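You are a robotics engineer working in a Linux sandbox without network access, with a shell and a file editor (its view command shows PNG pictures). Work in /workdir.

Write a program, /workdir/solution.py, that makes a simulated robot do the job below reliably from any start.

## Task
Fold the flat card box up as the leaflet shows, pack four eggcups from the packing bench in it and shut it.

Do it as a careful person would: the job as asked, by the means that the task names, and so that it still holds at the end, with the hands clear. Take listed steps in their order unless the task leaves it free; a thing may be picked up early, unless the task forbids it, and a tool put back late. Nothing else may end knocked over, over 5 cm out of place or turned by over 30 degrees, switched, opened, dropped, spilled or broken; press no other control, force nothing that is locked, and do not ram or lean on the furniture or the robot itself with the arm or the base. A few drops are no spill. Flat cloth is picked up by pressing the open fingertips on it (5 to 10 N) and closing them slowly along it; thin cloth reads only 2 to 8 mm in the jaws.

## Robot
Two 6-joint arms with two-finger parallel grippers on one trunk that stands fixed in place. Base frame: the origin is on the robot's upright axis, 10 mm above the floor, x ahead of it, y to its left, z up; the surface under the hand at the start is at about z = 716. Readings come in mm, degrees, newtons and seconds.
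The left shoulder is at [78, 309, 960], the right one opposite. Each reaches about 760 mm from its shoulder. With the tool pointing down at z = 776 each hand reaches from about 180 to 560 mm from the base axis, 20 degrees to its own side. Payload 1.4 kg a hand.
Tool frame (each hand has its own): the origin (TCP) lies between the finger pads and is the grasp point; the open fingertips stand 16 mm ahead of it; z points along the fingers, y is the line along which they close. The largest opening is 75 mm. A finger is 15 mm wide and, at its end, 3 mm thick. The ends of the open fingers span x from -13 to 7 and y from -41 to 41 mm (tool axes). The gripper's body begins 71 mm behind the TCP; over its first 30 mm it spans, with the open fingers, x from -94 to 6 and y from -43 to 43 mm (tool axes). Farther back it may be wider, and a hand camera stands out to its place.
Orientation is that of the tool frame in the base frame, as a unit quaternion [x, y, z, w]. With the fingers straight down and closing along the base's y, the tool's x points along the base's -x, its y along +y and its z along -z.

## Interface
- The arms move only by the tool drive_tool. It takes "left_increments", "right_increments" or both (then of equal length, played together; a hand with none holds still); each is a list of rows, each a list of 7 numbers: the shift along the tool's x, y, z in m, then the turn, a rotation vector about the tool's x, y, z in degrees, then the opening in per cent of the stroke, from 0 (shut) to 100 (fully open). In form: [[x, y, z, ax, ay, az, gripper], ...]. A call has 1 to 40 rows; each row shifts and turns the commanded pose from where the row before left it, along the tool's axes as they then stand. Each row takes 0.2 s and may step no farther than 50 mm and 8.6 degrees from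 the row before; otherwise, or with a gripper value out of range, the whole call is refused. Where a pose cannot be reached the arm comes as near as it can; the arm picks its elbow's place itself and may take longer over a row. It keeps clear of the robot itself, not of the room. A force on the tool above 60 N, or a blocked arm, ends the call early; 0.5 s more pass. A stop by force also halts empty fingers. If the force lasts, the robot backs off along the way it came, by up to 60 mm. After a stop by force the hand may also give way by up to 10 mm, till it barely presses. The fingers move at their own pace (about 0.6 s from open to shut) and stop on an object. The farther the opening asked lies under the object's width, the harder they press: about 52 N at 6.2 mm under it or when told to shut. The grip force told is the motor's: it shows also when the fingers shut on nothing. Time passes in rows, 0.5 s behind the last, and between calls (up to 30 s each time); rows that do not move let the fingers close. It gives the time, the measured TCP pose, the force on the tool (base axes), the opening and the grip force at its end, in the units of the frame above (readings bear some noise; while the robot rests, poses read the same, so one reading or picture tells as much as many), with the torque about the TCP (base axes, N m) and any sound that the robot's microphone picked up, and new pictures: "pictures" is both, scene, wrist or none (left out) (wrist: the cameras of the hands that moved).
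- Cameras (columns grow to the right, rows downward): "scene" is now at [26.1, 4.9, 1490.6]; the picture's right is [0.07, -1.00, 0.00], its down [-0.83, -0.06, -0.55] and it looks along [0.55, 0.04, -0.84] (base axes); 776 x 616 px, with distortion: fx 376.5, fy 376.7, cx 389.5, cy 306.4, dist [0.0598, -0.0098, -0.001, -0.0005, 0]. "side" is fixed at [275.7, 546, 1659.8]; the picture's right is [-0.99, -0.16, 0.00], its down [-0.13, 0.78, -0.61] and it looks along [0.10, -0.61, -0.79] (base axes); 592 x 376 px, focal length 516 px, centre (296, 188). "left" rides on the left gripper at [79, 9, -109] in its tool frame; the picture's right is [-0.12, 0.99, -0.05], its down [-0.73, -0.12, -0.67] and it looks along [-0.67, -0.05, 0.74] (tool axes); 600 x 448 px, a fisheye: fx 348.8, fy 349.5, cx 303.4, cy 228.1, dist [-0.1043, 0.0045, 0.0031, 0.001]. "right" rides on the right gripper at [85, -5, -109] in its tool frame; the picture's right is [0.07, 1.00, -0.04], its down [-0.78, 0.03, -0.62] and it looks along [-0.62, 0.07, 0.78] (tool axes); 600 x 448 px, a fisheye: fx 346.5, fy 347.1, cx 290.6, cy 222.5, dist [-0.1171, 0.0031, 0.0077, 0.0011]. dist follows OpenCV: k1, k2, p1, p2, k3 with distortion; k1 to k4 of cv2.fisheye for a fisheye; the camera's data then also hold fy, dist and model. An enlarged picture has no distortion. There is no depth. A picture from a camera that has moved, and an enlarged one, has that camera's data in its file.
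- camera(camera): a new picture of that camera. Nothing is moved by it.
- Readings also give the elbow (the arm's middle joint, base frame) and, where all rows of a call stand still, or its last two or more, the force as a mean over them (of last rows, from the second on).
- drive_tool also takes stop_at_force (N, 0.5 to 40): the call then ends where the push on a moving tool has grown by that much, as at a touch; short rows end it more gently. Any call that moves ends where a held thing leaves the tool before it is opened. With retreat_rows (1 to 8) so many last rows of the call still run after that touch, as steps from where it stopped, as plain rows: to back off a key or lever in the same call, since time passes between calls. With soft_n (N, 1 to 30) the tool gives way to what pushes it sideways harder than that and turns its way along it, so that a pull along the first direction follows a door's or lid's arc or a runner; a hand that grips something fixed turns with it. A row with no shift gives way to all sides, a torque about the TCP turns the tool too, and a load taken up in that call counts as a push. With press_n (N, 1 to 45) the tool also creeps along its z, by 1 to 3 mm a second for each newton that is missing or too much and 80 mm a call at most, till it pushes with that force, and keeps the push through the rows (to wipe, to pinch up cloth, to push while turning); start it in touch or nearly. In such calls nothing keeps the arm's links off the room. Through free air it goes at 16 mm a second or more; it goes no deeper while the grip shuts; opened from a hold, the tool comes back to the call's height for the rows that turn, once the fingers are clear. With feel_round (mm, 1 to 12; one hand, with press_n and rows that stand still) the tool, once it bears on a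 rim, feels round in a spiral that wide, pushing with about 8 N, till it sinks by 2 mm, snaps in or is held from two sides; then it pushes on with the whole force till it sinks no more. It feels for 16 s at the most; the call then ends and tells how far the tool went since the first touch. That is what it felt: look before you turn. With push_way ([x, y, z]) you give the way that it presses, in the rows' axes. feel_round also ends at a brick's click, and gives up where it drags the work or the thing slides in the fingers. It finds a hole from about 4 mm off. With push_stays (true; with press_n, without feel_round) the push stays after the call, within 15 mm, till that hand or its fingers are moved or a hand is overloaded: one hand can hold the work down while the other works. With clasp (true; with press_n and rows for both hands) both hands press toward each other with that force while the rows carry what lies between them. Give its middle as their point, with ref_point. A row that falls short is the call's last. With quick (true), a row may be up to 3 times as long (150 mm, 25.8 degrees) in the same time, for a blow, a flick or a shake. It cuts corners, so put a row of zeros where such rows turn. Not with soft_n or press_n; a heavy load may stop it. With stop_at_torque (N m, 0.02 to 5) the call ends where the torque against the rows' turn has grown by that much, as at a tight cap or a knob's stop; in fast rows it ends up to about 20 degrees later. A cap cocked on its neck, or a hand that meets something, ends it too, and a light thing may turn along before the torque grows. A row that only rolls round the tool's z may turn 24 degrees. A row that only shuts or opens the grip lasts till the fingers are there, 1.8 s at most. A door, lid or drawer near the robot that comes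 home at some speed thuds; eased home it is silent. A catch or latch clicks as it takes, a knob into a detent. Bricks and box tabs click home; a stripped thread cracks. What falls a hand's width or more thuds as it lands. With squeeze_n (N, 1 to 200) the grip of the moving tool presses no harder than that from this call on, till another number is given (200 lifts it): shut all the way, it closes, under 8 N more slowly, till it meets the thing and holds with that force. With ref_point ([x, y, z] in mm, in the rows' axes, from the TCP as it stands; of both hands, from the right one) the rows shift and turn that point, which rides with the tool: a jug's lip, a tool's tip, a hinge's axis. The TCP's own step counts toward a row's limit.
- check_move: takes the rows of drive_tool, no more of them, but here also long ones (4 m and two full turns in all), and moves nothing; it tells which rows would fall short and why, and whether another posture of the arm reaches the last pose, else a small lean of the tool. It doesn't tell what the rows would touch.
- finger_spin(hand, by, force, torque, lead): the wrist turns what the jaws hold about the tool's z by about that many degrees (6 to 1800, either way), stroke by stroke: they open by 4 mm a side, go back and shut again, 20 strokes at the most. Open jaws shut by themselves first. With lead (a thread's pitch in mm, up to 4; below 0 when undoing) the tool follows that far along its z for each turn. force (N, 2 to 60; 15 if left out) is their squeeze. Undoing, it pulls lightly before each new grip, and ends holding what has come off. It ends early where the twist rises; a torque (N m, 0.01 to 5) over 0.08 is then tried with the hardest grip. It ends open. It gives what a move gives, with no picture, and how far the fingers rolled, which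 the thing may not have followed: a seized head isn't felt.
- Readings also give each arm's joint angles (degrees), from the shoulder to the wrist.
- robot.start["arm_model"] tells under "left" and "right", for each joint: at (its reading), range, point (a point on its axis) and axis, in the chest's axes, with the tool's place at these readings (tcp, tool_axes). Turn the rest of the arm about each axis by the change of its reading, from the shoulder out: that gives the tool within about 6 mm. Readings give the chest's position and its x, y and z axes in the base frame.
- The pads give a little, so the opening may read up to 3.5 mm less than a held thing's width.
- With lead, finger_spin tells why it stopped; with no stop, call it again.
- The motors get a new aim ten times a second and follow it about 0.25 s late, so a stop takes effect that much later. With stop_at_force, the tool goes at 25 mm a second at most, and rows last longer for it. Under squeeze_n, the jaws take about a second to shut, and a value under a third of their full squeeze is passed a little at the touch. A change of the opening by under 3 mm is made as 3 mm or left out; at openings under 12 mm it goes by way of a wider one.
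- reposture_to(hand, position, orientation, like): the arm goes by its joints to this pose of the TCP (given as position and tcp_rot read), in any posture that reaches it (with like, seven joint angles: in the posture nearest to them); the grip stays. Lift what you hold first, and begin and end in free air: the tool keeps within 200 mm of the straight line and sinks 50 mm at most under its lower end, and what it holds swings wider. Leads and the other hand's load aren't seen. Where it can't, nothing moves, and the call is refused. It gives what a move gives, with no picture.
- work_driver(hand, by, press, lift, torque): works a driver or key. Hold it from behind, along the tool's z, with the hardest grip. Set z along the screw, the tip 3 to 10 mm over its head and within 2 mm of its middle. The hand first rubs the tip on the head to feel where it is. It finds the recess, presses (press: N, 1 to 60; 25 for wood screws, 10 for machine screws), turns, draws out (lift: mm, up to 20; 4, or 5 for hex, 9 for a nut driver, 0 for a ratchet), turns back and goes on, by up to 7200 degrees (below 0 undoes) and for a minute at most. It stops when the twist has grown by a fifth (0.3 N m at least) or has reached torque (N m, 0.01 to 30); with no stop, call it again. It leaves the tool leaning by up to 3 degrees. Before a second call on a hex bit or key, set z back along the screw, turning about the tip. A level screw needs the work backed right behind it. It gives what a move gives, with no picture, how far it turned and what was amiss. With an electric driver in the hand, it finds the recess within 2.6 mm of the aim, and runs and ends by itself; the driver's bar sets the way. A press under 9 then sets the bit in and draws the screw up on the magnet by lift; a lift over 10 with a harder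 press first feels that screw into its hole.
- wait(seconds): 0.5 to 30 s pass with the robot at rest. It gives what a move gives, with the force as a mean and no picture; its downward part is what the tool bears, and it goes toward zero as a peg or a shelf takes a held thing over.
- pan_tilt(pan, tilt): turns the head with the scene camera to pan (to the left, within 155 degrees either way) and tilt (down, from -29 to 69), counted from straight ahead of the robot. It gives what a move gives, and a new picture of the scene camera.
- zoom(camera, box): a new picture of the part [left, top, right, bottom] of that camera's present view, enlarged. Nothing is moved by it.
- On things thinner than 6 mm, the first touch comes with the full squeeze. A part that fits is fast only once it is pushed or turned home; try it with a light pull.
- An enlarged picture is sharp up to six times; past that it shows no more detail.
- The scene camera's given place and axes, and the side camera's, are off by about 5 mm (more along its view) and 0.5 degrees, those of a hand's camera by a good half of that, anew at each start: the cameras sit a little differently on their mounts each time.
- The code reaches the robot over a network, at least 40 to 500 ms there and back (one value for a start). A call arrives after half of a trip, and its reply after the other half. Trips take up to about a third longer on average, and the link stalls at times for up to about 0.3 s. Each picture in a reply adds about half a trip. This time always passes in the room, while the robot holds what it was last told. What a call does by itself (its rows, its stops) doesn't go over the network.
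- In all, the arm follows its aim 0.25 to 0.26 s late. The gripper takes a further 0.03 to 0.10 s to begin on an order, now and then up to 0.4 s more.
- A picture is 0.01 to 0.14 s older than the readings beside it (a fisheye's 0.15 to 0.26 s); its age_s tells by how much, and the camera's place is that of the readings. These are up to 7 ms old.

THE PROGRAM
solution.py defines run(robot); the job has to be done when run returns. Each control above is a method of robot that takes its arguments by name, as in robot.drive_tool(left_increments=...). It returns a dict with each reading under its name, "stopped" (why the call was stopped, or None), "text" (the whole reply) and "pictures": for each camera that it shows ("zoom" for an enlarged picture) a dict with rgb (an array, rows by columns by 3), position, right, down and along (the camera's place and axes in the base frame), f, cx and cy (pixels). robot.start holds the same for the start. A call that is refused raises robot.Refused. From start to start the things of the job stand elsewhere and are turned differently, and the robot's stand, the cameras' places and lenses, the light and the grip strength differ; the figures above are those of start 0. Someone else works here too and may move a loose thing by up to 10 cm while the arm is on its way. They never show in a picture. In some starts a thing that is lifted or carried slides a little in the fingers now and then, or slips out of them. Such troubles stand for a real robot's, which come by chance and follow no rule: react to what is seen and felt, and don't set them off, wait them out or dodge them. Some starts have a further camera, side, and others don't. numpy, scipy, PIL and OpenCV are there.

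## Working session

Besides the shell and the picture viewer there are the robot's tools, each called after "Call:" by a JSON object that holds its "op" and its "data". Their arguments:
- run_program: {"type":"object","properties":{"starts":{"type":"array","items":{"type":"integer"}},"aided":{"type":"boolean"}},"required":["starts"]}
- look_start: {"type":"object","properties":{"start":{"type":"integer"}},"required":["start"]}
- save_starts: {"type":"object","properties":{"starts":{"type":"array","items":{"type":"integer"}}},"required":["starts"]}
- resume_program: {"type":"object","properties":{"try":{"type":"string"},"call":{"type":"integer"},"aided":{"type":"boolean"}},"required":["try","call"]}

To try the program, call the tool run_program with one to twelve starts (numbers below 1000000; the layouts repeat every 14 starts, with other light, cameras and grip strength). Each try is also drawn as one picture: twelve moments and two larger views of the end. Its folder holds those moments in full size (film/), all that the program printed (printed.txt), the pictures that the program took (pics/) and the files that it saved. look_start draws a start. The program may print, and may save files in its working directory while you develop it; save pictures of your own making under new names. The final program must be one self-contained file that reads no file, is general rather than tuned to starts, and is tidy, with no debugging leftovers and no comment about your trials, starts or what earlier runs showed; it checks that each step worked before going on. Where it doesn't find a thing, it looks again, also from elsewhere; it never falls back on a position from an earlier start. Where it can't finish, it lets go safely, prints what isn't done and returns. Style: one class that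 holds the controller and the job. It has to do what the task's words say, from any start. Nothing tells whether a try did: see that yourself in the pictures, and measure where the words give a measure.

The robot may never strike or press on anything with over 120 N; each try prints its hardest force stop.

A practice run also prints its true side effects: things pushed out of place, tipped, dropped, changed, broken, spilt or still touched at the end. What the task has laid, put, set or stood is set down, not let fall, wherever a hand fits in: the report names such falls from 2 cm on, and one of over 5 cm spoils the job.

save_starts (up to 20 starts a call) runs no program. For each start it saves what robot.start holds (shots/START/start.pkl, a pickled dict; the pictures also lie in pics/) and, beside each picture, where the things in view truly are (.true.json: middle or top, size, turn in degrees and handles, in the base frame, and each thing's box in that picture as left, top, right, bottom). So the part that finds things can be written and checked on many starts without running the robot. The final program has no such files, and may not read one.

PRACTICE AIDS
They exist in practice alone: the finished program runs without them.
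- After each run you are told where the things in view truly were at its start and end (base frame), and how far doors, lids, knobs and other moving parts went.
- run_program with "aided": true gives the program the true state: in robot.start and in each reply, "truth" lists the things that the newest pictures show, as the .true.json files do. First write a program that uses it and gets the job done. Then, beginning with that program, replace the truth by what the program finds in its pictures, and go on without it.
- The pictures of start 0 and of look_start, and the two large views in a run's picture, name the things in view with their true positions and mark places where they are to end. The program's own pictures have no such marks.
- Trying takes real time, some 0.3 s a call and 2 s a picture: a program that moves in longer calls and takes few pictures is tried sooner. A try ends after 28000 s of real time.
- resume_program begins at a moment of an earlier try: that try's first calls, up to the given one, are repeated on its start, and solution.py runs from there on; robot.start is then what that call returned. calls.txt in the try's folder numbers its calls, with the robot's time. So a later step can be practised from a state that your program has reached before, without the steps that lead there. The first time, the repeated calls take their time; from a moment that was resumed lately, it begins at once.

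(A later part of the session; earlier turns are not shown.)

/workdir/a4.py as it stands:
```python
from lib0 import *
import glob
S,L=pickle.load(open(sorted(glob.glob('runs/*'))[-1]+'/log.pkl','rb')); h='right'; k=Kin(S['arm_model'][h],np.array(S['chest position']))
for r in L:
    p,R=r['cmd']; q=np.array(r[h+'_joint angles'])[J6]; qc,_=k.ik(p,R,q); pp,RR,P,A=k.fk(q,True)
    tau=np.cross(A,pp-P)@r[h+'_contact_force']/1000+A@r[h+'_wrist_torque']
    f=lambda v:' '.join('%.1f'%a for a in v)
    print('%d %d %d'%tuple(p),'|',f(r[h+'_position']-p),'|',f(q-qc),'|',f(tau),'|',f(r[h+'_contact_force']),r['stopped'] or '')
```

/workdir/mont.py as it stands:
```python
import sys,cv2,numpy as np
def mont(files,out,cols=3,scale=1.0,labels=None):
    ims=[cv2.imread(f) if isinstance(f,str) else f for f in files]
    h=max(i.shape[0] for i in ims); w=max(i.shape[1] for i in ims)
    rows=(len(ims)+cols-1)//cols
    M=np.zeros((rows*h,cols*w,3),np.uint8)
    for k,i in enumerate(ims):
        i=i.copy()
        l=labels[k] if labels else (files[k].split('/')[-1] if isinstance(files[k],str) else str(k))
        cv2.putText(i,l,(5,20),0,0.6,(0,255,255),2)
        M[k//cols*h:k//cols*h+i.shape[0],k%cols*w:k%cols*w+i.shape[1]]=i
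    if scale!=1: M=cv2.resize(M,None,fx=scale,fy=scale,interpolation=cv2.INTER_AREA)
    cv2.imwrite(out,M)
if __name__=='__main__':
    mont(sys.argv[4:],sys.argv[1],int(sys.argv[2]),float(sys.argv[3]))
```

Call:
{"op": "run_program", "data": {"starts": [4], "aided": true}}

```text
start 4: the program ran to its end; ended at 98 s after 82 calls; force stops 0; side effects: none; picture: runs/006_start4/film.png
truly, at the start (base frame, mm): flat card box middle [351.0, -161.0, 718.0], turned 171.0 degrees; eggcup middle [532.0, 34.0, 735.0], turned -174.0 degrees; flat card box inside top [351.0, -163.0, 720.0], turned 171.0 degrees; eggcup middle [316.0, 134.0, 735.0], turned 69.0 degrees; eggcup middle [448.0, 103.0, 735.0], turned 138.0 degrees; eggcup middle [262.0, 31.0, 735.0], turned -32.0 degrees; flat card box right side middle [245.0, -144.0, 718.0], turned to -0.0 degrees (shut 90.0, open 0.0); flat card box inner wall middle [377.0, 7.0, 718.0], turned to -0.0 degrees (shut 90.0, open 0.0); flat card box wall top middle [373.0, -22.0, 718.0], turned to -0.0 degrees (shut 90.0, open 0.0); flat card box right back ear middle [228.0, -255.0, 718.0], turned to 0.0 degrees (shut 90.0, open 0.0); flat card box back wall middle [334.0, -272.0, 718.0], turned to -0.0 degrees (shut 90.0, open 0.0); flat card box right front ear middle [263.0, -33.0, 718.0], turned to -0.0 degrees (shut 90.0, open 0.0); flat card box front wall middle [369.0, -50.0, 718.0], turned to -0.0 degrees (shut 90.0, open 0.0); flat card box left side middle [457.0, -178.0, 718.0], turned to -0.0 degrees (shut 90.0, open 0.0); flat card box left back ear middle [440.0, -288.0, 718.0], turned to 0.0 degrees (shut 90.0, open 0.0); flat card box left front ear middle [474.0, -66.0,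 718.0], turned to -0.0 degrees (shut 90.0, open 0.0)
truly, at the end (base frame, mm): flat card box middle [356.0, -159.0, 718.0], turned 171.0 degrees; eggcup middle [532.0, 34.0, 735.0], turned -174.0 degrees; flat card box inside top [355.0, -161.0, 720.0], turned 171.0 degrees; eggcup middle [316.0, 134.0, 735.0], turned 69.0 degrees; eggcup middle [448.0, 103.0, 735.0], turned 138.0 degrees; eggcup middle [262.0, 31.0, 735.0], turned -32.0 degrees; flat card box front wall middle [373.0, -48.0, 718.0], turned to -0.0 degrees (shut 90.0, open 0.0); flat card box wall top middle [377.0, -20.0, 718.0], turned to 0.2 degrees (shut 90.0, open 0.0); flat card box inner wall middle [382.0, 9.0, 718.0], turned to -0.0 degrees (shut 90.0, open 0.0); flat card box left front ear middle [479.0, -64.0, 718.0], turned to 0.0 degrees (shut 90.0, open 0.0); flat card box right front ear middle [267.0, -31.0, 718.0], turned to 0.0 degrees (shut 90.0, open 0.0); flat card box left side middle [462.0, -176.0, 718.0], turned to 0.0 degrees (shut 90.0, open 0.0); flat card box right side middle [250.0, -143.0, 718.0], turned to 0.0 degrees (shut 90.0, open 0.0); flat card box back wall middle [338.0, -270.0, 718.0], turned to -0.0 degrees (shut 90.0, open 0.0); flat card box left back ear middle [444.0, -286.0, 718.0], turned to 0.0 degrees (shut 90.0, open 0.0); flat card box right back ear middle [233.0, -253.0, 718.0], turned to 0.0 degrees (shut 90.0, open 0.0)
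truly, parts that move: flat card box right side turns from 90 (shut) to 0 (open) degrees: -0 at the start, -0 to -0 on the way, 0 at the end; flat card box inner wall turns from 90 (shut) to 0 (open) degrees: -0 at the start, -0 to -0 on the way, -0 at the end; flat card box wall top turns from 90 (shut) to 0 (open) degrees: -0 at the start, -0 to 0.2 on the way, 0.2 at the end; flat card box right back ear turns from 90 (shut) to 0 (open) degrees: 0 at the start, 0 to 0 on the way, 0 at the end; flat card box back wall turns from 90 (shut) to 0 (open) degrees: -0 at the start, -0 to -0 on the way, -0 at the end; flat card box right front ear turns from 90 (shut) to 0 (open) degrees: -0 at the start, -0 to -0 on the way, 0 at the end; flat card box front wall turns from 90 (shut) to 0 (open) degrees: -0 at the start, -0 to -0 on the way, -0 at the end; flat card box left side turns from 90 (shut) to 0 (open) degrees: -0 at the start, -0 to -0 on the way, 0 at the end
```

```bash
cd /workdir; python3 a4.py
```

```text
400 -40 790 | -1.6 -3.9 3.4 | -0.2 -1.0 0.9 0.1 -0.0 0.4 | -0.1 0.5 1.5 1.2 0.1 0.1 | -3.7 -2.9 0.8 
400 -40 790 | -1.6 -3.9 3.5 | -0.3 -1.0 0.9 0.1 -0.0 0.4 | 0.1 0.4 1.0 0.7 0.0 0.1 | -2.6 -1.6 0.3 
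400 -40 790 | -1.6 -3.9 3.5 | -0.3 -1.0 0.9 0.1 -0.0 0.4 | -0.1 0.6 1.4 1.0 0.1 0.1 | -3.0 -2.4 0.2 
402 -40 790 | -1.5 -3.2 2.5 | -0.2 -0.8 1.0 -0.1 0.0 0.4 | -0.1 0.3 1.3 1.0 0.1 0.1 | -3.2 -2.5 1.1 
404 -40 790 | -0.4 -1.1 2.1 | -0.1 -0.6 0.6 -0.4 0.2 0.4 | -0.0 0.5 1.6 1.2 0.1 0.1 | -4.0 -3.1 0.8 
406 -40 790 | -0.3 -0.1 2.1 | 0.0 -0.7 0.6 -0.5 0.2 0.4 | -0.2 1.0 1.7 1.0 0.0 0.1 | -3.1 -2.7 -0.8 
408 -40 790 | -0.4 0.2 2.5 | 0.1 -0.7 0.7 -0.5 0.2 0.4 | 0.0 0.6 1.5 1.1 -0.0 0.1 | -3.8 -2.7 0.4 
410 -40 790 | -0.6 1.3 2.6 | 0.2 -0.7 0.6 -0.5 0.2 0.6 | -0.0 0.5 1.3 0.9 -0.0 0.1 | -3.2 -2.2 0.2 
412 -40 790 | -1.0 1.2 2.5 | 0.2 -0.7 0.7 -0.5 0.3 0.5 | -0.2 0.9 1.8 1.1 0.1 0.1 | -3.6 -3.2 -0.4 
410 -40 790 | 0.9 1.6 2.9 | 0.2 -0.5 0.1 -0.3 0.2 0.4 | 0.5 0.0 -0.1 -0.1 -0.2 0.0 | -0.4 1.1 -0.1 
408 -40 790 | 1.3 0.9 1.8 | 0.0 -0.2 -0.2 -0.0 0.2 0.2 | 0.3 -0.0 -0.3 -0.3 -0.1 0.0 | 0.5 1.4 -0.4 
406 -40 790 | 1.1 0.8 0.6 | 0.0 0.1 -0.4 0.1 0.2 0.1 | -0.4 -0.7 -1.7 -1.2 0.2 -0.1 | 4.6 2.3 -0.2 
404 -40 790 | 1.4 -0.2 -1.1 | -0.1 0.5 -0.6 0.3 0.2 -0.0 | -0.0 -0.5 -0.8 -0.4 0.0 -0.0 | 1.6 1.2 0.5 
402 -40 790 | 0.4 -1.7 -3.6 | -0.2 0.8 -0.4 0.3 0.1 -0.2 | -0.4 -0.4 -1.4 -1.0 0.2 -0.1 | 4.1 1.8 -0.6 
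400 -40 790 | 0.1 -2.7 -6.1 | -0.2 1.1 -0.4 0.2 0.1 -0.2 | 0.2 -0.7 -1.7 -1.1 -0.0 -0.1 | 3.5 3.1 -0.2 
430 -40 790 | 0.5 2.2 3.9 | 0.3 -0.5 -0.1 -0.0 0.4 0.6 | -0.4 0.4 1.3 1.0 0.1 0.1 | -2.9 -3.1 0.5 
400 -40 790 | 0.8 -2.5 -5.0 | -0.2 1.2 -0.7 0.4 0.1 -0.3 | -0.1 -0.2 -1.0 -0.8 0.1 -0.1 | 3.0 1.9 -0.9 
430 -40 790 | 0.5 2.3 6.1 | 0.2 -1.1 0.3 -0.2 0.2 0.4 | -0.0 0.6 1.7 1.3 0.0 0.1 | -4.4 -3.1 0.4 
400 -40 790 | -0.9 -2.6 -7.4 | -0.1 1.4 -0.6 0.4 -0.1 -0.1 | 0.0 -0.7 -2.1 -1.5 0.0 -0.2 | 5.2 3.9 -1.0 
400 -38 790 | -2.4 -2.8 -7.7 | -0.1 1.1 -0.1 0.3 -0.1 -0.1 | -0.5 -0.1 -0.8 -0.7 0.2 -0.1 | 3.2 0.9 -0.9 
400 -36 790 | -3.1 -3.5 -7.6 | -0.1 0.9 0.3 0.1 -0.2 -0.2 | -0.4 -0.2 -0.8 -0.7 0.1 -0.1 | 2.9 0.9 -0.8 
400 -34 790 | -3.9 -4.8 -7.6 | -0.2 0.7 0.7 -0.1 -0.2 -0.3 | -0.1 1.0 1.6 0.9 0.0 0.0 | -2.9 -2.6 -0.9 
400 -32 790 | -1.5 -2.4 -4.2 | -0.1 0.4 0.3 -0.1 -0.2 -0.2 | -0.2 0.4 0.5 0.2 0.1 -0.1 | -0.4 -1.2 -0.7 
400 -30 790 | -0.7 -1.5 -1.9 | -0.1 0.2 0.2 -0.2 -0.3 -0.2 | 0.1 0.3 0.8 0.5 -0.0 0.1 | -2.0 -1.4 0.1 
400 -28 790 | -0.4 -1.1 -0.6 | -0.2 -0.1 0.3 -0.1 -0.3 -0.3 | -0.4 0.6 1.0 0.6 0.1 -0.0 | -1.4 -2.4 -0.5 
400 -30 790 | -0.1 0.5 -0.5 | -0.0 0.2 -0.2 0.0 -0.3 -0.1 | -0.1 0.1 0.2 0.1 0.0 -0.0 | -0.2 -0.6 -0.1 
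400 -32 790 | 1.0 1.7 -0.4 | -0.0 0.4 -0.6 0.2 -0.2 0.1 | -0.1 -0.3 -0.7 -0.5 -0.0 -0.0 | 1.9 1.3 -0.1 
400 -34 790 | -0.5 1.8 -2.1 | 0.2 0.7 -0.7 0.3 -0.2 0.3 | 0.4 0.0 -0.4 -0.4 -0.2 0.0 | 0.9 1.8 -0.8 
400 -36 790 | -1.8 1.6 -4.4 | 0.2 0.9 -0.6 0.2 -0.2 0.4 | 0.7 -0.4 -1.4 -1.1 -0.3 0.0 | 2.4 4.0 -0.8 
400 -38 790 | -3.1 0.6 -4.9 | 0.3 0.9 -0.4 0.4 -0.1 0.5 | 0.1 -0.5 -1.3 -1.0 -0.1 -0.0 | 2.9 2.7 -0.6 
400 -40 790 | -2.1 0.6 -5.1 | 0.2 1.1 -0.6 0.4 -0.1 0.4 | -0.0 -0.6 -1.7 -1.2 -0.0 -0.1 | 4.1 3.2 -0.8 
400 -10 790 | 1.2 0.4 4.7 | -0.2 -0.7 0.2 -0.0 -0.5 -0.3 | -0.2 0.5 1.7 1.3 0.1 0.0 | -3.9 -4.1 0.8 
400 -40 790 | -3.7 0.3 -4.2 | 0.3 0.7 -0.2 0.3 -0.0 0.5 | 0.4 -0.6 -1.8 -1.4 -0.1 -0.0 | 3.8 4.3 -1.0 
400 -10 790 | 1.2 2.7 6.5 | 0.1 -0.9 -0.0 -0.1 -0.2 0.0 | -0.1 0.6 1.9 1.5 0.0 0.1 | -4.5 -4.2 0.8 
400 -40 790 | -2.3 -2.4 -6.0 | -0.0 1.0 -0.2 0.3 0.1 0.2 | 0.0 -0.2 -1.7 -1.5 -0.0 -0.0 | 4.8 3.9 -2.1 
400 -40 792 | -1.3 -1.1 -5.2 | 0.1 0.8 -0.1 -0.0 0.2 0.3 | 0.3 -0.3 -1.7 -1.4 -0.1 -0.1 | 4.1 4.0 -1.7 
400 -40 794 | -1.2 -1.6 -6.4 | -0.0 0.8 0.1 -0.4 0.2 0.3 | 0.2 -0.1 -0.9 -0.8 -0.1 -0.0 | 2.2 2.2 -1.1 
400 -40 796 | -0.7 -1.7 -5.8 | -0.0 0.7 0.2 -0.4 0.1 0.2 | -0.0 0.6 0.3 -0.0 -0.0 0.1 | -0.1 0.1 -1.4 
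400 -40 798 | -2.1 -2.3 -6.6 | -0.0 0.8 0.4 -0.4 0.2 0.3 | -0.3 0.4 0.0 -0.2 0.1 -0.0 | 1.1 0.0 -1.5 
400 -40 800 | -3.1 -2.6 -8.0 | 0.1 0.9 0.5 -0.4 0.2 0.3 | 0.0 1.2 1.7 0.9 -0.0 0.1 | -3.2 -2.4 -1.4 
400 -40 802 | -4.0 -2.7 -8.0 | 0.1 0.9 0.5 -0.3 0.2 0.3 | -0.3 0.9 1.0 0.4 0.1 0.0 | -1.0 -1.6 -1.7 
400 -40 800 | -3.0 -2.7 -5.9 | 0.1 0.7 0.2 0.1 0.2 0.3 | 0.2 1.0 0.8 0.3 -0.1 0.1 | -1.3 -0.3 -2.0 
400 -40 798 | -2.6 -2.3 -4.1 | 0.1 0.5 0.1 0.2 0.2 0.3 | -0.1 0.3 0.4 0.2 0.1 0.0 | -0.4 -0.6 -0.5 
400 -40 796 | -1.2 -0.9 -2.1 | 0.1 0.3 -0.1 0.2 0.2 0.3 | 0.3 -0.0 -0.5 -0.5 -0.1 -0.0 | 1.2 1.7 -0.7 
400 -40 794 | -0.3 -0.6 -0.3 | -0.0 0.2 -0.2 0.2 0.2 0.3 | 0.1 0.3 0.3 0.1 -0.0 -0.0 | -0.6 -0.1 -0.6 
400 -40 792 | 0.5 0.1 1.5 | -0.0 -0.0 -0.4 0.4 0.2 0.3 | 0.1 -0.4 -0.2 0.1 -0.0 0.0 | -0.3 0.0 1.2 
400 -40 790 | 0.7 0.3 3.1 | 0.1 -0.3 -0.2 0.3 0.2 0.3 | -0.1 -0.5 -0.9 -0.6 0.1 -0.0 | 2.1 1.3 0.3 
400 -40 820 | -2.1 -2.2 -7.8 | 0.1 1.2 0.0 0.0 0.1 0.2 | -0.3 0.5 0.2 -0.1 0.1 -0.0 | 0.8 -0.2 -1.5 
400 -40 790 | 2.2 1.7 6.2 | 0.1 -0.7 -0.3 0.3 0.2 0.3 | 0.0 -0.5 -0.5 -0.1 0.0 0.0 | 0.5 0.5 1.1 
400 -40 820 | -3.1 -3.9 -11.8 | -0.0 1.6 0.3 -0.2 0.1 0.2 | -0.1 1.0 0.4 -0.1 0.0 -0.0 | 0.3 0.0 -2.6 
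400 -40 790 | 4.9 4.3 8.4 | 0.1 -0.7 -0.9 0.2 0.2 0.3 | -0.3 -0.6 -0.4 -0.0 0.2 -0.1 | 0.6 -0.4 1.6 
400 -40 760 | 3.4 3.3 7.1 | 0.1 -0.5 -0.8 0.5 0.2 0.3 | -0.1 -1.0 -0.5 0.1 0.1 -0.0 | 0.1 -0.3 2.6 
400 -40 755 | 3.5 3.2 7.0 | 0.1 -0.5 -1.0 0.7 0.2 0.3 | -0.1 -0.4 -0.3 -0.1 0.0 0.0 | 0.3 0.2 0.8 
400 -40 750 | 2.4 2.4 5.7 | 0.1 -0.6 -0.4 0.2 0.2 0.3 | 0.2 -0.4 -0.2 0.0 -0.0 0.0 | -0.3 0.3 1.0 
400 -40 745 | 2.7 2.6 6.9 | 0.1 -0.7 -0.6 0.4 0.2 0.3 | 0.3 -0.2 -0.1 0.1 -0.1 0.1 | -0.6 0.5 0.7 
400 -40 740 | 2.5 2.4 5.8 | 0.1 -0.7 -0.2 0.1 0.2 0.3 | 0.5 -0.4 -0.1 0.1 -0.2 0.1 | -1.1 0.6 1.3 
400 -40 735 | 2.2 2.1 5.2 | 0.1 -0.6 -0.3 0.2 0.2 0.3 | 0.2 -0.5 -0.3 -0.0 -0.1 0.1 | -0.2 0.6 1.3 
400 -40 730 | 1.4 1.7 6.5 | 0.1 -0.7 -0.3 0.7 0.2 0.3 | -0.1 -0.2 0.6 0.6 0.1 0.0 | -1.9 -1.6 2.0 
400 -40 725 | 1.7 1.5 11.1 | -0.0 -1.3 -0.4 1.3 0.2 0.3 | 0.2 -1.1 0.2 0.6 0.0 0.1 | -2.2 -1.2 4.2 
400 -40 720 | 1.9 1.3 15.4 | 0.1 -1.9 -0.4 2.0 0.2 0.3 | -0.2 -1.4 0.4 1.0 0.1 0.0 | -2.9 -2.8 5.7 
400 -40 715 | 2.9 2.3 20.2 | 0.1 -2.4 -0.8 2.7 0.2 0.3 | 0.4 -2.3 0.2 1.2 -0.1 0.1 | -4.2 -2.1 8.3 
400 -40 710 | 3.7 2.2 25.0 | -0.0 -3.0 -0.9 3.4 0.2 0.3 | 0.1 -3.7 -0.6 1.1 0.1 0.1 | -3.7 -2.5 11.5 
400 -40 705 | 3.7 2.4 29.6 | -0.0 -3.6 -1.0 4.1 0.3 0.3 | 0.3 -5.1 -1.2 1.2 0.0 0.1 | -4.2 -2.2 15.1 
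400 -40 700 | 4.0 2.2 34.3 | -0.0 -4.4 -0.9 4.8 0.3 0.3 | 0.0 -5.0 -0.7 1.5 0.2 0.1 | -5.0 -3.7 15.6 
400 -40 695 | 5.9 3.5 38.8 | -0.0 -4.7 -1.4 5.5 0.4 0.3 | 0.5 -6.4 -1.5 1.6 0.1 0.0 | -5.4 -2.8 19.2 
400 -40 690 | 7.5 4.6 43.7 | 0.1 -5.2 -1.8 6.3 0.6 0.4 | 0.4 -6.5 -1.0 2.0 0.1 0.1 | -7.2 -4.2 20.4 
400 -40 690 | 7.5 4.6 43.8 | 0.1 -5.2 -1.8 6.3 0.6 0.4 | 0.2 -6.9 -1.4 1.8 0.2 0.1 | -6.0 -4.1 20.8 
400 -40 695 | 7.6 4.5 39.1 | 0.1 -4.5 -1.9 5.7 0.6 0.3 | 0.4 -7.1 -3.0 0.5 0.2 -0.0 | -1.9 -0.4 18.3 
400 -40 700 | 7.7 4.4 34.6 | -0.0 -3.9 -2.0 5.0 0.6 0.3 | 0.6 -6.4 -3.1 0.2 0.0 0.0 | -1.1 1.0 15.8 
400 -40 705 | 7.7 4.4 29.8 | 0.1 -3.1 -2.1 4.3 0.6 0.3 | -0.3 -6.0 -3.1 -0.1 0.4 -0.1 | 0.9 0.0 14.4 
400 -40 710 | 7.5 4.7 25.0 | 0.1 -2.4 -2.1 3.7 0.6 0.3 | 0.5 -4.4 -2.0 0.2 0.0 0.0 | -1.2 0.5 11.2 
400 -40 715 | 7.5 4.7 20.3 | 0.1 -1.9 -1.9 2.8 0.6 0.3 | 0.6 -4.4 -2.8 -0.5 -0.0 -0.0 | 0.7 2.4 9.7 
400 -40 720 | 7.6 4.4 15.7 | 0.1 -1.4 -1.6 1.7 0.6 0.3 | 0.0 -3.6 -2.8 -0.8 0.1 -0.0 | 2.7 2.2 7.0 
400 -40 725 | 7.5 4.8 11.0 | 0.1 -0.8 -1.4 0.9 0.6 0.3 | 0.2 -2.3 -1.9 -0.7 0.0 -0.0 | 1.9 2.1 4.1 
400 -40 730 | 7.1 5.1 6.3 | 0.2 -0.3 -1.0 -0.1 0.6 0.3 | -0.3 -1.8 -2.2 -1.1 0.1 -0.1 | 3.9 2.3 2.0 
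400 -40 735 | 7.6 4.5 1.7 | 0.1 0.2 -1.0 -0.9 0.6 0.3 | -0.2 -1.1 -2.1 -1.3 0.1 -0.1 | 4.4 3.0 -0.2 
400 -40 740 | 4.0 1.3 -3.1 | -0.0 0.8 -0.7 -0.6 0.5 0.3 | 0.1 -0.6 -1.5 -1.0 0.0 -0.1 | 3.3 2.7 -0.8 
400 -40 745 | 0.7 -1.3 -4.8 | -0.0 0.8 -0.4 -0.2 0.5 0.3 | 0.3 0.2 -0.7 -0.8 -0.1 0.0 | 1.8 2.4 -2.3 
400 -40 750 | -0.6 -1.9 -6.4 | 0.1 1.0 -0.2 -0.3 0.5 0.3 | 0.2 0.6 0.3 -0.0 -0.1 0.0 | -0.4 0.3 -1.5 
400 -40 755 | -1.7 -2.0 -6.4 | 0.1 1.0 -0.1 -0.2 0.5 0.3 | -0.3 0.1 -0.4 -0.4 0.1 -0.1 | 1.7 0.4 -1.2 
400 -40 760 | -2.3 -3.7 -6.8 | -0.0 0.9 0.1 -0.0 0.5 0.2 | -0.0 0.7 -0.0 -0.4 0.0 0.0 | 1.0 0.8 -2.4 
```

```bash
cd /workdir
mkdir -p src; cat > src/a_base.py <<'E'
"""Fold a flat mailer box as its leaflet shows, pack four eggcups in it and shut it.

Lengths are in mm, angles in degrees, forces in N.  The box frame has its origin on the bench under the
middle of the box's floor, X across the box (away from the robot), Y toward the front wall and Z up.
"""
from collections import namedtuple

import cv2
import numpy as np
from scipy.ndimage import map_coordinates
from scipy.spatial.transform import Rotation

EX, EY, EZ = np.eye(3)
HANDS = ("left", "right")

# The arms.
JOINTS = [0, 1, 3, 4, 5, 6]                              # the readings that belong to real joints
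STIFFNESS = np.radians([80, 80, 80, 10, 10, 10]) * 1000  # N mm per degree
LAG = np.array([0.2, 0.8, 0.55, 0.35, 0.22, 0.3])        # how far friction keeps a joint behind its aim
TIP = np.array([0.0, 0.0, 16.0])                         # between the fingertips, in the tool frame
STROKE = 75.0

# A place on a hand's way: fingertips, tool axes, opening and the force that the hand is to exert there.
Way = namedtuple("Way", "point axes grip force", defaults=(None, (0, 0, 0)))

# The flat blank.  Each panel: parent, a point of its crease, the crease's direction and its outline.
THICK = 3.0
PANELS = {
    "floor": (None, (0, 0), (1, 0), [(-81.5, -86.5), (81.5, -86.5), (81.5, 86.5), (-81.5, 86.5)]),
    "front": ("floor", (0, 86.5), (1, 0), [(-82, 86.5), (82, 86.5), (82, 138), (-82, 138)]),
    "rim": ("front", (0, 138), (1, 0), [(-78.5, 138), (78.5, 138), (78.5, 144.5), (-78.5, 144.5)]),
    "inner": ("rim", (0, 144.5), (1, 0), [(-78.5, 144.5), (78.5, 144.5), (75.3, 191.4), (61, 191.4), (59.5, 194.2),
                                          (29, 194.2), (27.5, 191.4), (-27.5, 191.4), (-29, 194.2),
                                          (-59.5, 194.2), (-61, 191.4), (-75.3, 191.4)]),
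    "back": ("floor", (0, -86.5), (-1, 0), [(81, -86.5), (-81, -86.5), (-81, -137), (81, -137)]),
    "lid": ("back", (0, -137), (-1, 0), [(76.7, -137), (-76.7, -137), (-76.7, -299), (76.7, -299)]),
    "flap": ("lid", (0, -299), (-1, 0), [(71, -299), (-71, -299), (-60, -339), (60, -339)]),
}
for _name, _s in (("far", 1), ("near", -1)):
    for _part, _parent, _pivot, _axis, _outline in (
            ("side", "floor", (81.5, 0), (0, -_s), [(81.5, 83), (81.5, -83), (131.7, -83), (131.7, 83)]),
            ("front ear", _name + " side", (107, 83), (1, 0),
             [(84, 83), (129.7, 83), (129.7, 122), (119.7, 141.4), (84, 141.4)]),
            ("back ear", _name + " side", (107, -83), (-1, 0),
             [(129.7, -83), (84, -83), (84, -141), (119.5, -141), (129.7, -121.5)]),
            ("wing", "lid", (77, -216), (0, -_s), [(77, -143), (77, -290.5), (118.6, -273.7), (118.6, -189),
                                                   (103, -161), (94, -151), (86, -145.5)])):
        PANELS[f"{_name} {_part}"] = (_parent, (_s * _pivot[0], _pivot[1]), _axis,
                                      [(_s * x, y) for x, y in _outline][::_s])
CREASES = list(PANELS)[1:]
SLOTS = [[(s * x, y) for x, y in [(26.5, 76.5), (26.5, 81.2), (62.2, 81.2), (62.2, 76.5)]][::s] for s in (1, -1)]

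# Where each unknown stands in the estimate.
ARM = {"left": np.arange(0, 45), "right": np.arange(45, 90)}
MOUNT = {"left": np.arange(90, 96), "right": np.arange(96, 102), "scene": np.arange(102, 108)}
BOX = np.arange(108, 112)                                # x, y, the bench's height, the turn
FOLD = {name: 112 + i for i, name in enumerate(CREASES)}
UNKNOWNS = 112 + len(CREASES)


def unit(v):
    v = np.asarray(v, float)
    return v / np.maximum(np.linalg.norm(v, axis=-1, keepdims=True), 1e-12)


def skew(v):
    return np.array([[0, -v[2], v[1]], [v[2], 0, -v[0]], [-v[1], v[0], 0]])


def turn(vector):
    """The rotation matrix of a rotation vector."""
    angle = float(np.sqrt(np.dot(vector, vector)))
    if angle < 1e-9:
        return np.eye(3)
    k, t = skew(np.asarray(vector) / angle), np.radians(angle)
    return np.eye(3) + np.sin(t) * k + (1 - np.cos(t)) * k @ k


def turn_vector(matrix):
    return np.degrees(Rotation.from_matrix(matrix).as_rotvec())


def heading(angle):
    return np.array([np.cos(np.radians(angle)), np.sin(np.radians(angle)), 0.0])


def bearing(v):
    return float(np.degrees(np.arctan2(v[1], v[0])))


def down(yaw, lean=0.0, toward=0.0):
    """Tool axes: fingers down with the camera looking along yaw, then leant so that they point toward a bearing."""
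    return turn(lean * heading(toward - 90)) @ turn(yaw * EZ) @ np.diag([-1.0, 1.0, -1.0])


def project(picture, local):
    """The pixels of points that are given in a camera's own axes."""
    x, y, z = np.moveaxis(np.asarray(local, float), -1, 0)
    k = picture.get("dist")
    if picture.get("model") == "fisheye":
        r = np.hypot(x, y) + 1e-9
        t = np.minimum(np.arctan2(r, z), 1.5)
        s = t * (1 + k[0] * t ** 2 + k[1] * t ** 4 + k[2] * t ** 6 + k[3] * t ** 8) / r
        x, y = x * s, y * s
    else:
        x, y = x / np.maximum(z, 1e-3), y / np.maximum(z, 1e-3)
        if k is not None:
            r = np.minimum(x * x + y * y, 3)
            s = 1 + k[0] * r + k[1] * r ** 2 + k[4] * r ** 3
            x, y = (x * s + 2 * k[2] * x * y + k[3] * (r + 2 * x * x),
                    y * s + 2 * k[3] * x * y + k[2] * (r + 2 * y * y))
    return np.stack([picture["f"] * x + picture["cx"], picture.get("fy", picture["f"]) * y + picture["cy"]], -1)


def sample(image, pixels):
    """An image's values at pixels; NaN outside it."""
    at = [pixels[..., 1], pixels[..., 0]]
    if image.ndim == 2:
        return map_coordinates(image, at, order=1, cval=np.nan)
    return np.stack([map_coordinates(image[..., i], at, order=1, cval=np.nan) for i in range(image.shape[2])], -1)


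class BoxPacker:
    """The controller of two soft arms, an estimate of arms, cameras and box, and the job itself."""

    def __init__(self, robot):
        self.robot = robot
        self.reply = robot.start
        self.model = {}
        for hand in HANDS:
            m, chest = robot.start["arm_model"][hand], np.array(robot.start["chest position"])
            self.model[hand] = dict(
                at=np.array(m["at"])[JOINTS], range=np.array(m["range"])[JOINTS],
                point=np.array(m["point"])[JOINTS] + chest, axis=unit(np.array(m["axis"])[JOINTS]),
                tcp=np.array(m["tcp"]) + chest, axes=Rotation.from_matrix(np.array(m["tool_axes"]).T).as_matrix())
        spread = np.full(UNKNOWNS, 0.01)
        for hand in HANDS:
            spread[ARM[hand]] = [2.0] * 6 + [0.1, 0.15, 0.8] + [3.0] * 3 + [0.5] * 3 + ([1.0] * 3 + [0.3] * 3) * 5
            spread[MOUNT[hand]] = [3.0] * 3 + [0.3] * 3
        spread[MOUNT["scene"]] = [5, 5, 10, 0.5, 0.5, 0.5]
        spread[BOX] = [100, 100, 15, 30]
        self.state, self.doubt = np.zeros(UNKNOWNS), np.diag(spread ** 2)
        self.goal = {hand: self.joints(hand) for hand in HANDS}          # where the joints are meant to be
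        self.aim = {hand: self.read_pose(hand) for hand in HANDS}        # the pose that the robot was told
        self.lead = {hand: np.zeros(6) for hand in HANDS}                # the aim's lead over friction
        self.lag = {hand: LAG.copy() for hand in HANDS}
        self.force = {hand: np.zeros(3) for hand in HANDS}
        self.grip = {hand: min(STROKE, self.reply[hand + "_opening"]) for hand in HANDS}

E
cat > src/b_kin.py <<'E'
    # ------------------------------------------------------------------ kinematics

    def chain(self, hand, q, flaws=None):
        """TCP and tool axes, then each joint's point and axis and each link's turn, at joint angles q."""
        m = self.model[hand]
        axes, shift, points, pivots, links = np.eye(3), np.zeros(3), [], [], []
        for i, (point, axis) in enumerate(zip(m["point"], m["axis"])):
            points.append(axes @ point + shift)
            pivots.append(axes @ axis)
            links.append(axes)
            step = turn(axis * (q[i] - m["at"][i]))
            if flaws is not None:
                shift = shift + axes @ flaws[i, :3]
                step = turn(flaws[i, 3:]) @ step
            shift, axes = shift + axes @ (point - step @ point), axes @ step
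        return axes @ m["tcp"] + shift, axes @ m["axes"], np.array(points), np.array(pivots), links

    def weight_torques(self, hand, q):
        """Roughly what the arm's own weight loads its three pitch joints with, in N m."""
        _, axes, points, pivots, _ = self.chain(hand, q)
        centres = np.array([points[1] + points[2], points[2] + points[3], points[3] + points[5],
                            2 * points[5] + 40 * axes[:, 2]]) / 2
        weights, outward = np.array([14.0, 10.0, 8.0, 7.0]), skew(pivots[1]) @ EZ
        return np.array([weights[j:] @ ((centres[j:] - points[j + 1]) @ outward) for j in range(3)]) / 1000

    def true_pose(self, hand, q):
        """Where the TCP truly is at readings q, by the estimate of the arm's errors."""
        errors = self.state[ARM[hand]]
        bent = q + errors[:6]
        bent[1:4] += errors[6:9] * self.weight_torques(hand, q)
        return self.chain(hand, bent, errors[9:].reshape(6, 6))[:2]

    def error_slopes(self, hand, q, point):
        """How a point that rides on the tool shifts and turns with each of the arm's errors (6 by 45)."""
        _, _, points, pivots, links = self.chain(hand, q)
        joints = np.vstack([np.radians(np.cross(pivots, point - points)).T, pivots.T])
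        blocks = [joints, joints[:, 1:4] * self.weight_torques(hand, q)]
        for origin, link in zip(points, links):
            blocks.append(np.block([[link, -np.radians(skew(point - origin)) @ link], [np.zeros((3, 3)), link]]))
        return np.hstack(blocks)

    def solve(self, hand, point, axes, q=None, pose=None):
        """The joint angles that put the fingertips at point with these axes, and the miss that is left."""
        m = self.model[hand]
        pose = pose or self.true_pose
        if q is None:
            way = bearing(point - m["point"][0])
            roll = (way - bearing(np.cross(axes[:, 1], EZ) - axes[:, 0]) + 180) % 360 - 180
            q = np.array([way * m["axis"][0, 2], 45, 90, 40, 90, np.clip(roll, -110, 110) * m["axis"][0, 2]])
        for _ in range(25):
            tcp, now = pose(hand, q)[:2]
            tip = tcp + now @ TIP
            miss = np.r_[point - tip, 200 * np.radians(turn_vector(axes @ now.T))]
            if np.linalg.norm(miss) < 0.05:
                break
            _, _, points, pivots, _ = self.chain(hand, q)
            slopes = np.vstack([np.cross(pivots, tip - points).T, 200 * pivots.T])
            step = np.degrees(np.linalg.solve(slopes.T @ slopes + 10 * np.eye(6), slopes.T @ miss))
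            last, q = q, np.clip(q + step * min(1, 25 / np.abs(step).max()), *m["range"].T)
            q[2] = max(q[2], 20)
            if np.abs(q - last).max() < 0.003:
                break
        return q, float(np.linalg.norm(miss))

    def leeway(self, hand, way):
        """How many degrees the joints keep from their ends and the elbow from straight; below 0 out of reach."""
        q, miss = self.solve(hand, way.point, way.axes)
        return -miss if miss > 1 else min(np.abs(self.model[hand]["range"] - q[:, None]).min(), (q[2] - 20) / 2)

    def read_pose(self, hand):
        return np.array(self.reply[hand + "_position"]), Rotation.from_quat(self.reply[hand + "_tcp_rot"]).as_matrix()

    def joints(self, hand):
        """The joints' readings, made finer by the reading of the tool's pose."""
        tcp, axes = self.read_pose(hand)
        rough = np.array(self.reply[hand + "_joint angles"])[JOINTS]
        return self.solve(hand, tcp + axes @ TIP, axes, rough, self.chain)[0]

    def tip(self, hand, q=None):
        """Where the fingertips truly are, and the tool's axes."""
        tcp, axes = self.true_pose(hand, self.joints(hand) if q is None else q)
        return tcp + axes @ TIP, axes

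    def levers(self, hand, q):
        tcp, axes, points, pivots, _ = self.chain(hand, q)
        return np.cross(pivots, tcp + axes @ TIP - points)

    def strain(self, hand):
        """How far each joint is behind what it was told."""
        q, (tcp, axes) = self.joints(hand), self.aim[hand]
        return self.solve(hand, tcp + axes @ TIP, axes, q, self.chain)[0] - q

    def felt(self, hand):
        """The force that the fingertips exert, from how far the soft joints have given way."""
        give = self.levers(hand, self.joints(hand)) / (STIFFNESS * LAG)[:, None]
        return np.linalg.lstsq(give, self.strain(hand) / LAG, rcond=None)[0]

E
cat > src/c_move.py <<'E'
    # ------------------------------------------------------------------ motion

    def play(self, tracks, **options):
        """Drives the hands along rows of (joint angles, opening, force), leading friction and load by the aim."""
        aims = {}
        for hand, track in tracks.items():
            aims[hand] = []
            low, high = self.model[hand]["range"].T
            for q, grip, force in track:
                lag = self.lag[hand]
                self.lead[hand] = np.clip(self.lead[hand] + 8 * (q - self.goal[hand]), -lag, lag)
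                self.goal[hand], self.grip[hand], self.force[hand] = q, grip, force
                told = np.clip(q + self.lead[hand] + self.levers(hand, q) @ force / STIFFNESS, low + 3, high - 3)
                told[2] = max(told[2], 24)
                aims[hand].append((*self.chain(hand, told)[:2], grip))
        rows = {hand: [] for hand in aims}
        for step in zip(*aims.values()):
            moves = [(tcp - self.aim[hand][0], turn_vector(self.aim[hand][1].T @ axes))
                     for hand, (tcp, axes, _) in zip(aims, step)]
            parts = 1 + int(max(max(np.linalg.norm(shift) / 49, np.linalg.norm(spin) / 8.5) for shift, spin in moves))
            for hand, (tcp, axes, grip), (shift, spin) in zip(aims, step, moves):
                for i in range(parts):
                    along = (self.aim[hand][1] @ turn(spin * i / parts)).T @ shift / parts / 1000
                    rows[hand].append([float(v) for v in (*along, *spin / parts, 100 * grip / STROKE)])
                self.aim[hand] = (tcp, axes)
        for first in range(0, len(next(iter(rows.values()))), 40):
            self.call("drive_tool", **{hand + "_increments": r[first:first + 40] for hand, r in rows.items()},
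                      **options)
            trouble = self.reply["stopped"] or next((key for key in self.reply if "out of reach" in key), None)
            if trouble:
                for hand in tracks:
                    self.aim[hand], self.goal[hand] = self.read_pose(hand), self.joints(hand)
                    self.lead[hand], self.force[hand] = np.zeros(6), np.zeros(3)
                raise RuntimeError(f"a move was cut short: {trouble}")

    def call(self, control, **arguments):
        reply = getattr(self.robot, control)(**arguments)
        if "left_position" in reply:
            self.reply = reply
        return reply

    def move(self, ways, pace=20.0, **options):
        """Takes the hands through their lists of ways in straight lines, in step, by pace mm a row."""
        tracks = {hand: [] for hand in ways}
        last = {hand: Way(*self.tip(hand, self.goal[hand]), self.grip[hand], self.force[hand]) for hand in ways}
        for k in range(max(len(w) for w in ways.values())):
            ahead = {hand: w[min(k, len(w) - 1)] for hand, w in ways.items()}
            spins = {hand: turn_vector(last[hand].axes.T @ way.axes) for hand, way in ahead.items()}
            parts = 1 + int(max(max(np.linalg.norm(way.point - last[hand].point) / pace,
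                                    np.linalg.norm(spins[hand]) / min(7.0, pace)) for hand, way in ahead.items()))
            for hand, way in ahead.items():
                old, q = last[hand], tracks[hand][-1][0] if tracks[hand] else self.goal[hand]
                way = way._replace(grip=old.grip if way.grip is None else way.grip, force=np.array(way.force, float))
                for t in np.arange(1, parts + 1) / parts:
                    q, miss = self.solve(hand, old.point + t * (way.point - old.point),
                                         old.axes @ turn(t * spins[hand]), q)
                    if miss > 3:
                        raise RuntimeError(f"the {hand} hand cannot reach {way.point.round()}")
                    tracks[hand].append((q, way.grip, old.force + t * (way.force - old.force)))
                last[hand] = way
        self.play(tracks, **options)

    def swing(self, ways, **options):
        """Takes the hands through free air by their joints."""
        ends = {}
        for hand, way in ways.items():
            ends[hand], miss = self.solve(hand, way.point, way.axes)
            if miss > 3:
                raise RuntimeError(f"the {hand} hand cannot reach {way.point.round()}")
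        parts = 2 + int(max(np.abs((q - self.goal[hand]) / [4, 4, 5, 6, 6, 7]).max() for hand, q in ends.items()))
        self.play({hand: [(self.goal[hand] + t * (q - self.goal[hand]),
                           self.grip[hand] if ways[hand].grip is None else ways[hand].grip, np.zeros(3))
                          for t in np.arange(1, parts + 1) / parts] for hand, q in ends.items()}, **options)

    def gauge_friction(self):
        """Rocks every joint to and fro to learn its lag, and where the robot's own aim stands."""
        strains = {hand: [] for hand in HANDS}
        for way in (1, -1):
            self.play({hand: [(self.goal[hand] + way * 0.6 * i, self.grip[hand], np.zeros(3)) for i in range(1, 7)]
                       for hand in HANDS})
            for hand in HANDS:
                strains[hand].append(self.strain(hand))
        for hand, (forth, back) in strains.items():
            self.lag[hand] = np.clip((forth - back) / 2, 0.4 * LAG, 2.5 * LAG)
            self.aim[hand] = self.chain(hand, self.joints(hand) + (back - forth) / 2)[:2]

E
cat > src/d_see.py <<'E'
    # ------------------------------------------------------------------ the estimate

    def frames(self, state=None):
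        """For each panel, the turn and shift that take points of the flat blank to the room."""
        state = self.state if state is None else state
        frames = {"floor": (turn(state[BOX[3]] * EZ), state[BOX[:3]])}
        for name in CREASES:
            parent, pivot, axis, _ = PANELS[name]
            pivot, step = np.array([*pivot, THICK / 2]), turn(np.array([*axis, 0]) * state[FOLD[name]])
            axes, shift = frames[parent]
            frames[name] = (axes @ step, shift + axes @ (pivot - step @ pivot))
        return frames

    def spot(self, x, y, z=0.0):
        """A point of the box frame in the room."""
        return self.state[BOX[:3]] + turn(self.state[BOX[3]] * EZ) @ [x, y, z]

    def shoot(self, camera, box=None):
        """A new picture, with what is needed to tell where it was truly taken from."""
        if box is None:
            picture = self.call("camera", camera=camera)["pictures"][camera]
        else:
            picture = self.call("zoom", camera=camera, box=[int(v) for v in box])["pictures"]["zoom"]
        place = np.array(picture["position"], float)
        axes = Rotation.from_matrix(np.array([picture["right"], picture["down"], picture["along"]]).T).as_matrix()
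        picture = dict(picture, camera=camera, told=(place, axes))
        if camera in HANDS:
            tcp, tool = self.read_pose(camera)
            picture.update(q=self.joints(camera), told=(tool.T @ (place - tcp), tool.T @ axes))
        picture["arms"] = {hand: (self.joints(hand), self.reply[hand + "_opening"]) for hand in HANDS}
        return picture

    def eye(self, picture):
        """A picture's true place and axes, and how these shift and turn with the unknowns."""
        camera, (place, axes) = picture["camera"], picture["told"]
        error = self.state[MOUNT[camera]]
        place, axes = place + axes @ error[:3], axes @ turn(error[3:])
        slopes = np.zeros((6, UNKNOWNS))
        if camera in HANDS:
            tcp, tool = self.true_pose(camera, picture["q"])
            place, axes = tcp + tool @ place, tool @ axes
            slopes[:, ARM[camera]] = self.error_slopes(camera, picture["q"], place)
        slopes[:, MOUNT[camera]] = np.kron(np.eye(2), axes)
        return place, axes, slopes

    def pixels(self, picture, points):
        place, axes, _ = self.eye(picture)
        return project(picture, (points - place) @ axes)

E
cat > dev.py <<'E'

import pickle, os, time, traceback
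np.set_printoptions(precision=1, suppress=True, linewidth=200)
LOG = open('log.txt', 'a')
def log(*a): print(*a, file=LOG, flush=True)
NAMES = {'left side': 'far side', 'right side': 'near side', 'front wall': 'front', 'wall top': 'rim', 'inner wall': 'inner', 'back wall': 'back', 'lid': 'lid', 'lid flap': 'flap',
         'left front ear': 'far front ear', 'right front ear': 'near front ear', 'left back ear': 'far back ear', 'right back ear': 'near back ear', 'left lid wing': 'far wing', 'right lid wing': 'near wing'}
def short(n): return ''.join(w[0] for w in n.split()).upper() if ' ' in n else n
class Dev(BoxPacker):
    ncall = 0; npic = 0
    def call(self, control, **k):
        self.ncall += 1
        r = BoxPacker.call(self, control, **k)
        self.note(r)
        for line in r['text'].split('\n'):
            if not line.startswith(('t:', 'left_', 'right_', 'chest', 'head', 'left joints', 'right joints')) and control not in ('camera', 'zoom'): log('   >>', self.ncall, line[:300])
        return r
    def note(self, r):
        if not hasattr(self, 'T'): self.T = {}
        self.fresh = set()
        for t in r.get('truth', []):
            if t['name'].startswith('flat'):
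                n = NAMES.get(t['name'][14:], t['name'][14:]); self.T[n] = t; self.fresh.add(n)
    def truth(self, *names):
        if '' not in self.T: return ''
        b = self.T['']
        return 'T[%d %d %d %d t%d] ' % (*b['centre'], b['yaw'] % 360 - 180, b['tilt']) + ' '.join('%s=%.0f%s' % (short(n), self.T[n]['now'], '' if n in self.fresh else '?') for n in (names or CREASES) if n in self.T and (names or abs(self.T[n]['now']) > 1))
    def local(self, p): return turn(-self.state[BOX[3]] * EZ) @ (p - self.state[BOX[:3]])
    def tell(self, tag, hand, *names):
        log(self.ncall, tag, hand[0], self.local(self.tip(hand)[0]), 'F', turn(-self.state[BOX[3]] * EZ) @ self.felt(hand), self.truth(*names))
    def shoot(self, camera, box=None):
        p = BoxPacker.shoot(self, camera, box)
        cv2.imwrite('p%03d_%s.jpg' % (self.ncall, camera), p['rgb'][..., ::-1], [1, 92])
        pickle.dump((dict(p, rgb=cv2.imencode('.png', p['rgb'])[1]), self.dump()), open('p%03d.pkl' % self.ncall, 'wb'))
        return p
    def dump(self): return {k: ({a: b for a, b in v.items() if a != 'pictures'} if k == 'reply' else v) for k, v in self.__dict__.items() if k != 'robot'}
    def save(self, tag):
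        pickle.dump(self.dump(), open('ck_%s.pkl' % tag, 'wb')); log('== checkpoint', tag, 'call', self.ncall, 't', self.reply['t'], self.truth())
    @staticmethod
    def load(robot, path):
        b = Dev.__new__(Dev); b.__dict__.update(pickle.load(open(path, 'rb'))); b.robot = robot
        return b
E
cat > build.sh <<'E'
#!/bin/bash
cd /workdir; cat src/[a-y]_*.py dev.py $1 > solution.py; cat src/[a-y]_*.py > core.py; python3 -c "import ast;ast.parse(open('solution.py').read())"
E
chmod +x build.sh; ./build.sh
cat > a5.py <<'E'
from core import *
import pickle,sys
np.set_printoptions(precision=2, suppress=True, linewidth=200)
class R: start=pickle.load(open('shots/4/start.pkl','rb'))
b=BoxPacker(R)
am,ch,D=pickle.load(open('runs/004_start4/cal.pkl','rb'))
L=pickle.load(open('runs/004_start4/log.pkl','rb'))[3:]
for it in range(4):
    A=np.linalg.inv(b.doubt); g=-A@b.state; E=[]
    for (h,_,cp,x,C,fr),r in zip(D,L):
        b.reply=r; b.call=lambda *a,**k: r; p=b.shoot(h); place,axes,S=b.eye(p)
        ax=turn(x[3:])@np.array([p['right'],p['down'],p['along']]).T
        e=np.r_[cp+x[:3]-place,turn_vector(ax@axes.T)]; W=np.linalg.inv(C*.5+np.diag([.6**2]*3+[.15**2]*3)); E.append(e)
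        A+=S.T@W@S; g+=S.T@W@e
    b.state+=np.linalg.solve(A,g); print(np.sqrt(np.mean(np.array(E)**2,0)))
for h in HANDS: print(b.state[ARM[h]][:9],b.state[MOUNT[h]]); print(b.state[ARM[h]][9:].reshape(6,6))
np.save('cal4.npy',b.state)
for h in HANDS:
  for yaw in (-90,0,90): print(h,yaw,b.solve(h,np.array([400,0,730.]),down(yaw,10,0)))
E
python3 a5.py
```

```text
[8.45 6.98 4.33 2.1  0.88 2.28]
[1.27 1.17 1.18 0.32 0.25 0.22]
[1.26 1.13 1.17 0.32 0.25 0.21]
[1.26 1.13 1.17 0.32 0.25 0.21]
[-1.14  0.97  0.09 -4.1  -0.5   1.02 -0.17  0.45  0.72] [ 1.59  4.87 -0.94 -0.14 -0.17 -0.13]
[[-13.38 -10.64  -0.09  -0.06   0.2    0.07]
 [  0.17   0.51  -0.01   0.55  -0.19   0.01]
 [  0.05   0.56  -0.54   0.23  -0.09  -0.46]
 [ -1.07   1.    -0.15  -0.27   0.01  -0.35]
 [ -0.45   0.75  -1.07  -0.1   -0.22   0.03]
 [ -1.91  -3.     0.35   0.12  -0.19   0.02]]
[ 0.54 -0.76  0.57 -0.37  0.81  3.32  0.07  0.05  0.63] [ 0.74  1.56  3.73 -0.03  0.15  0.18]
[[ 4.16 -0.98 -1.96 -0.2  -0.77  0.03]
 [-0.42 -0.45 -0.22 -0.01 -0.02  0.02]
 [-0.27 -0.38 -2.29 -0.04 -0.01 -0.03]
 [-0.62 -0.56 -0.09  0.   -0.01  0.03]
 [-0.25 -0.37 -0.38  0.02 -0.08 -0.14]
 [-0.32 -0.23 -0.21 -0.09  0.14 -0.07]]
left -90 (array([ 46.79,  56.56,  75.37,  44.32,  97.57, -45.19]), 0.009074477943307638)
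left 0 (array([39.16, 55.96, 74.55, 44.78, 96.56, 37.2 ]), 0.0030736066418504166)
left 90 (array([ 37.88,  44.87,  98.29,  31.98,  95.89, 118.  ]), 28.418576464518846)
right -90 (array([ 39.62,  43.85, 100.66,  27.54,  94.93, 118.  ]), 29.54723088768626)
right 0 (array([40.44, 54.22, 78.01, 39.97, 95.01, 37.16]), 0.002497040665223047)
right 90 (array([ 48.15,  55.27,  77.71,  40.08,  95.91, -45.13]), 0.005818435319033459)
```

```bash
cd /workdir; cat > e4.py <<'E'
def W(b,x,y,z,yaw,lean=0,toward=0,g=None,F=(0,0,0)):
    th=b.state[BOX[3]]
    return Way(b.spot(x,y,z),down(yaw+th,lean,toward+th),g,turn(th*EZ)@np.array(F,float))
def snap(b,cam='scene',at=(0,0,30),half=230):
    if not hasattr(b,'sc'): b.sc={k:v for k,v in b.shoot('scene').items() if k!='rgb'}
    u=b.pixels(b.sc,b.spot(*at)); h=half*b.sc['f']/np.linalg.norm(b.spot(*at)-b.sc['position'])
    return b.shoot('scene',[u[0]-h,u[1]-h*.79,u[0]+h,u[1]+h*.79])
def side(b,box=None):
    r=b.call('camera',camera='side')['pictures']['side'] if box is None else b.call('zoom',camera='side',box=box)['pictures']['zoom']
    cv2.imwrite('p%03d_side.jpg'%b.ncall,r['rgb'][...,::-1])
E
cat > e5.py <<'E'
def run(robot):
    b=Dev(robot); b.state=np.load('/workdir/cal4.npy'); b.state[BOX]=[351.2,-161,716.8,-8.9]
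    b.call('pan_tilt',pan=-15,tilt=62)
    b.gauge_friction(); log(b.lag['left'].round(2).tolist(),b.lag['right'].round(2).tolist())
    L=lambda z,**k: W(b,-30,50,z,-45,25,-45,**k)
    R=lambda x,z,**k: W(b,x,-20,z,-80-10,15,180,0,**k)
    b.swing({'left':L(120,g=75),'right':R(142,120)})
    b.move({'left':[L(20)],'right':[R(142,20)]}); b.tell('hover','left'); b.tell('hover','right')
    b.move({'left':[L(3),L(3,F=(0,0,-5)),L(3,F=(0,0,-12))],'right':[R(142,0),R(142,0,F=(0,0,-3))]},5); b.tell('press','left'); b.tell('press','right')
    b.shoot('right'); snap(b)
    b.save('a')
    b.move({'right':[R(135,0,F=(-1,0,-1)),R(135,0,F=(-3,0,-1))]},2); b.tell('push','right')
    for a in range(0,100,8):
        c,s=np.cos(np.radians(a)),np.sin(np.radians(a)); r=50-min(a,30)/30*12
        b.move({'right':[R(81.5+3+r*c,r*s,F=(-3*(a<20),0,0))]},2); b.tell('arc %d'%a,'right','far side')
        if a in (16,48): b.shoot('right'); b.shoot('left')
    snap(b)
    b.move({'right':[R(140,40)]},5); b.tell('off','right'); b.call('wait',seconds=5); b.tell('wait','right');b.call('wait',seconds=25); b.shoot('left'); b.tell('wait','right')
E
./build.sh "e4.py e5.py"
cat > show.sh <<'E'
#!/bin/bash
# show.sh [cols] [scale] [glob]: log of the last run + montage of its pictures
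cd /workdir; d=$(ls -d runs/* | tail -1); cat $d/log.txt; python3 mont.py tmp/a.png ${1:-3} ${2:-0.7} $(ls $d/p${3:-*}.jpg)
E
chmod +x show.sh
```

```text
(no output)
```

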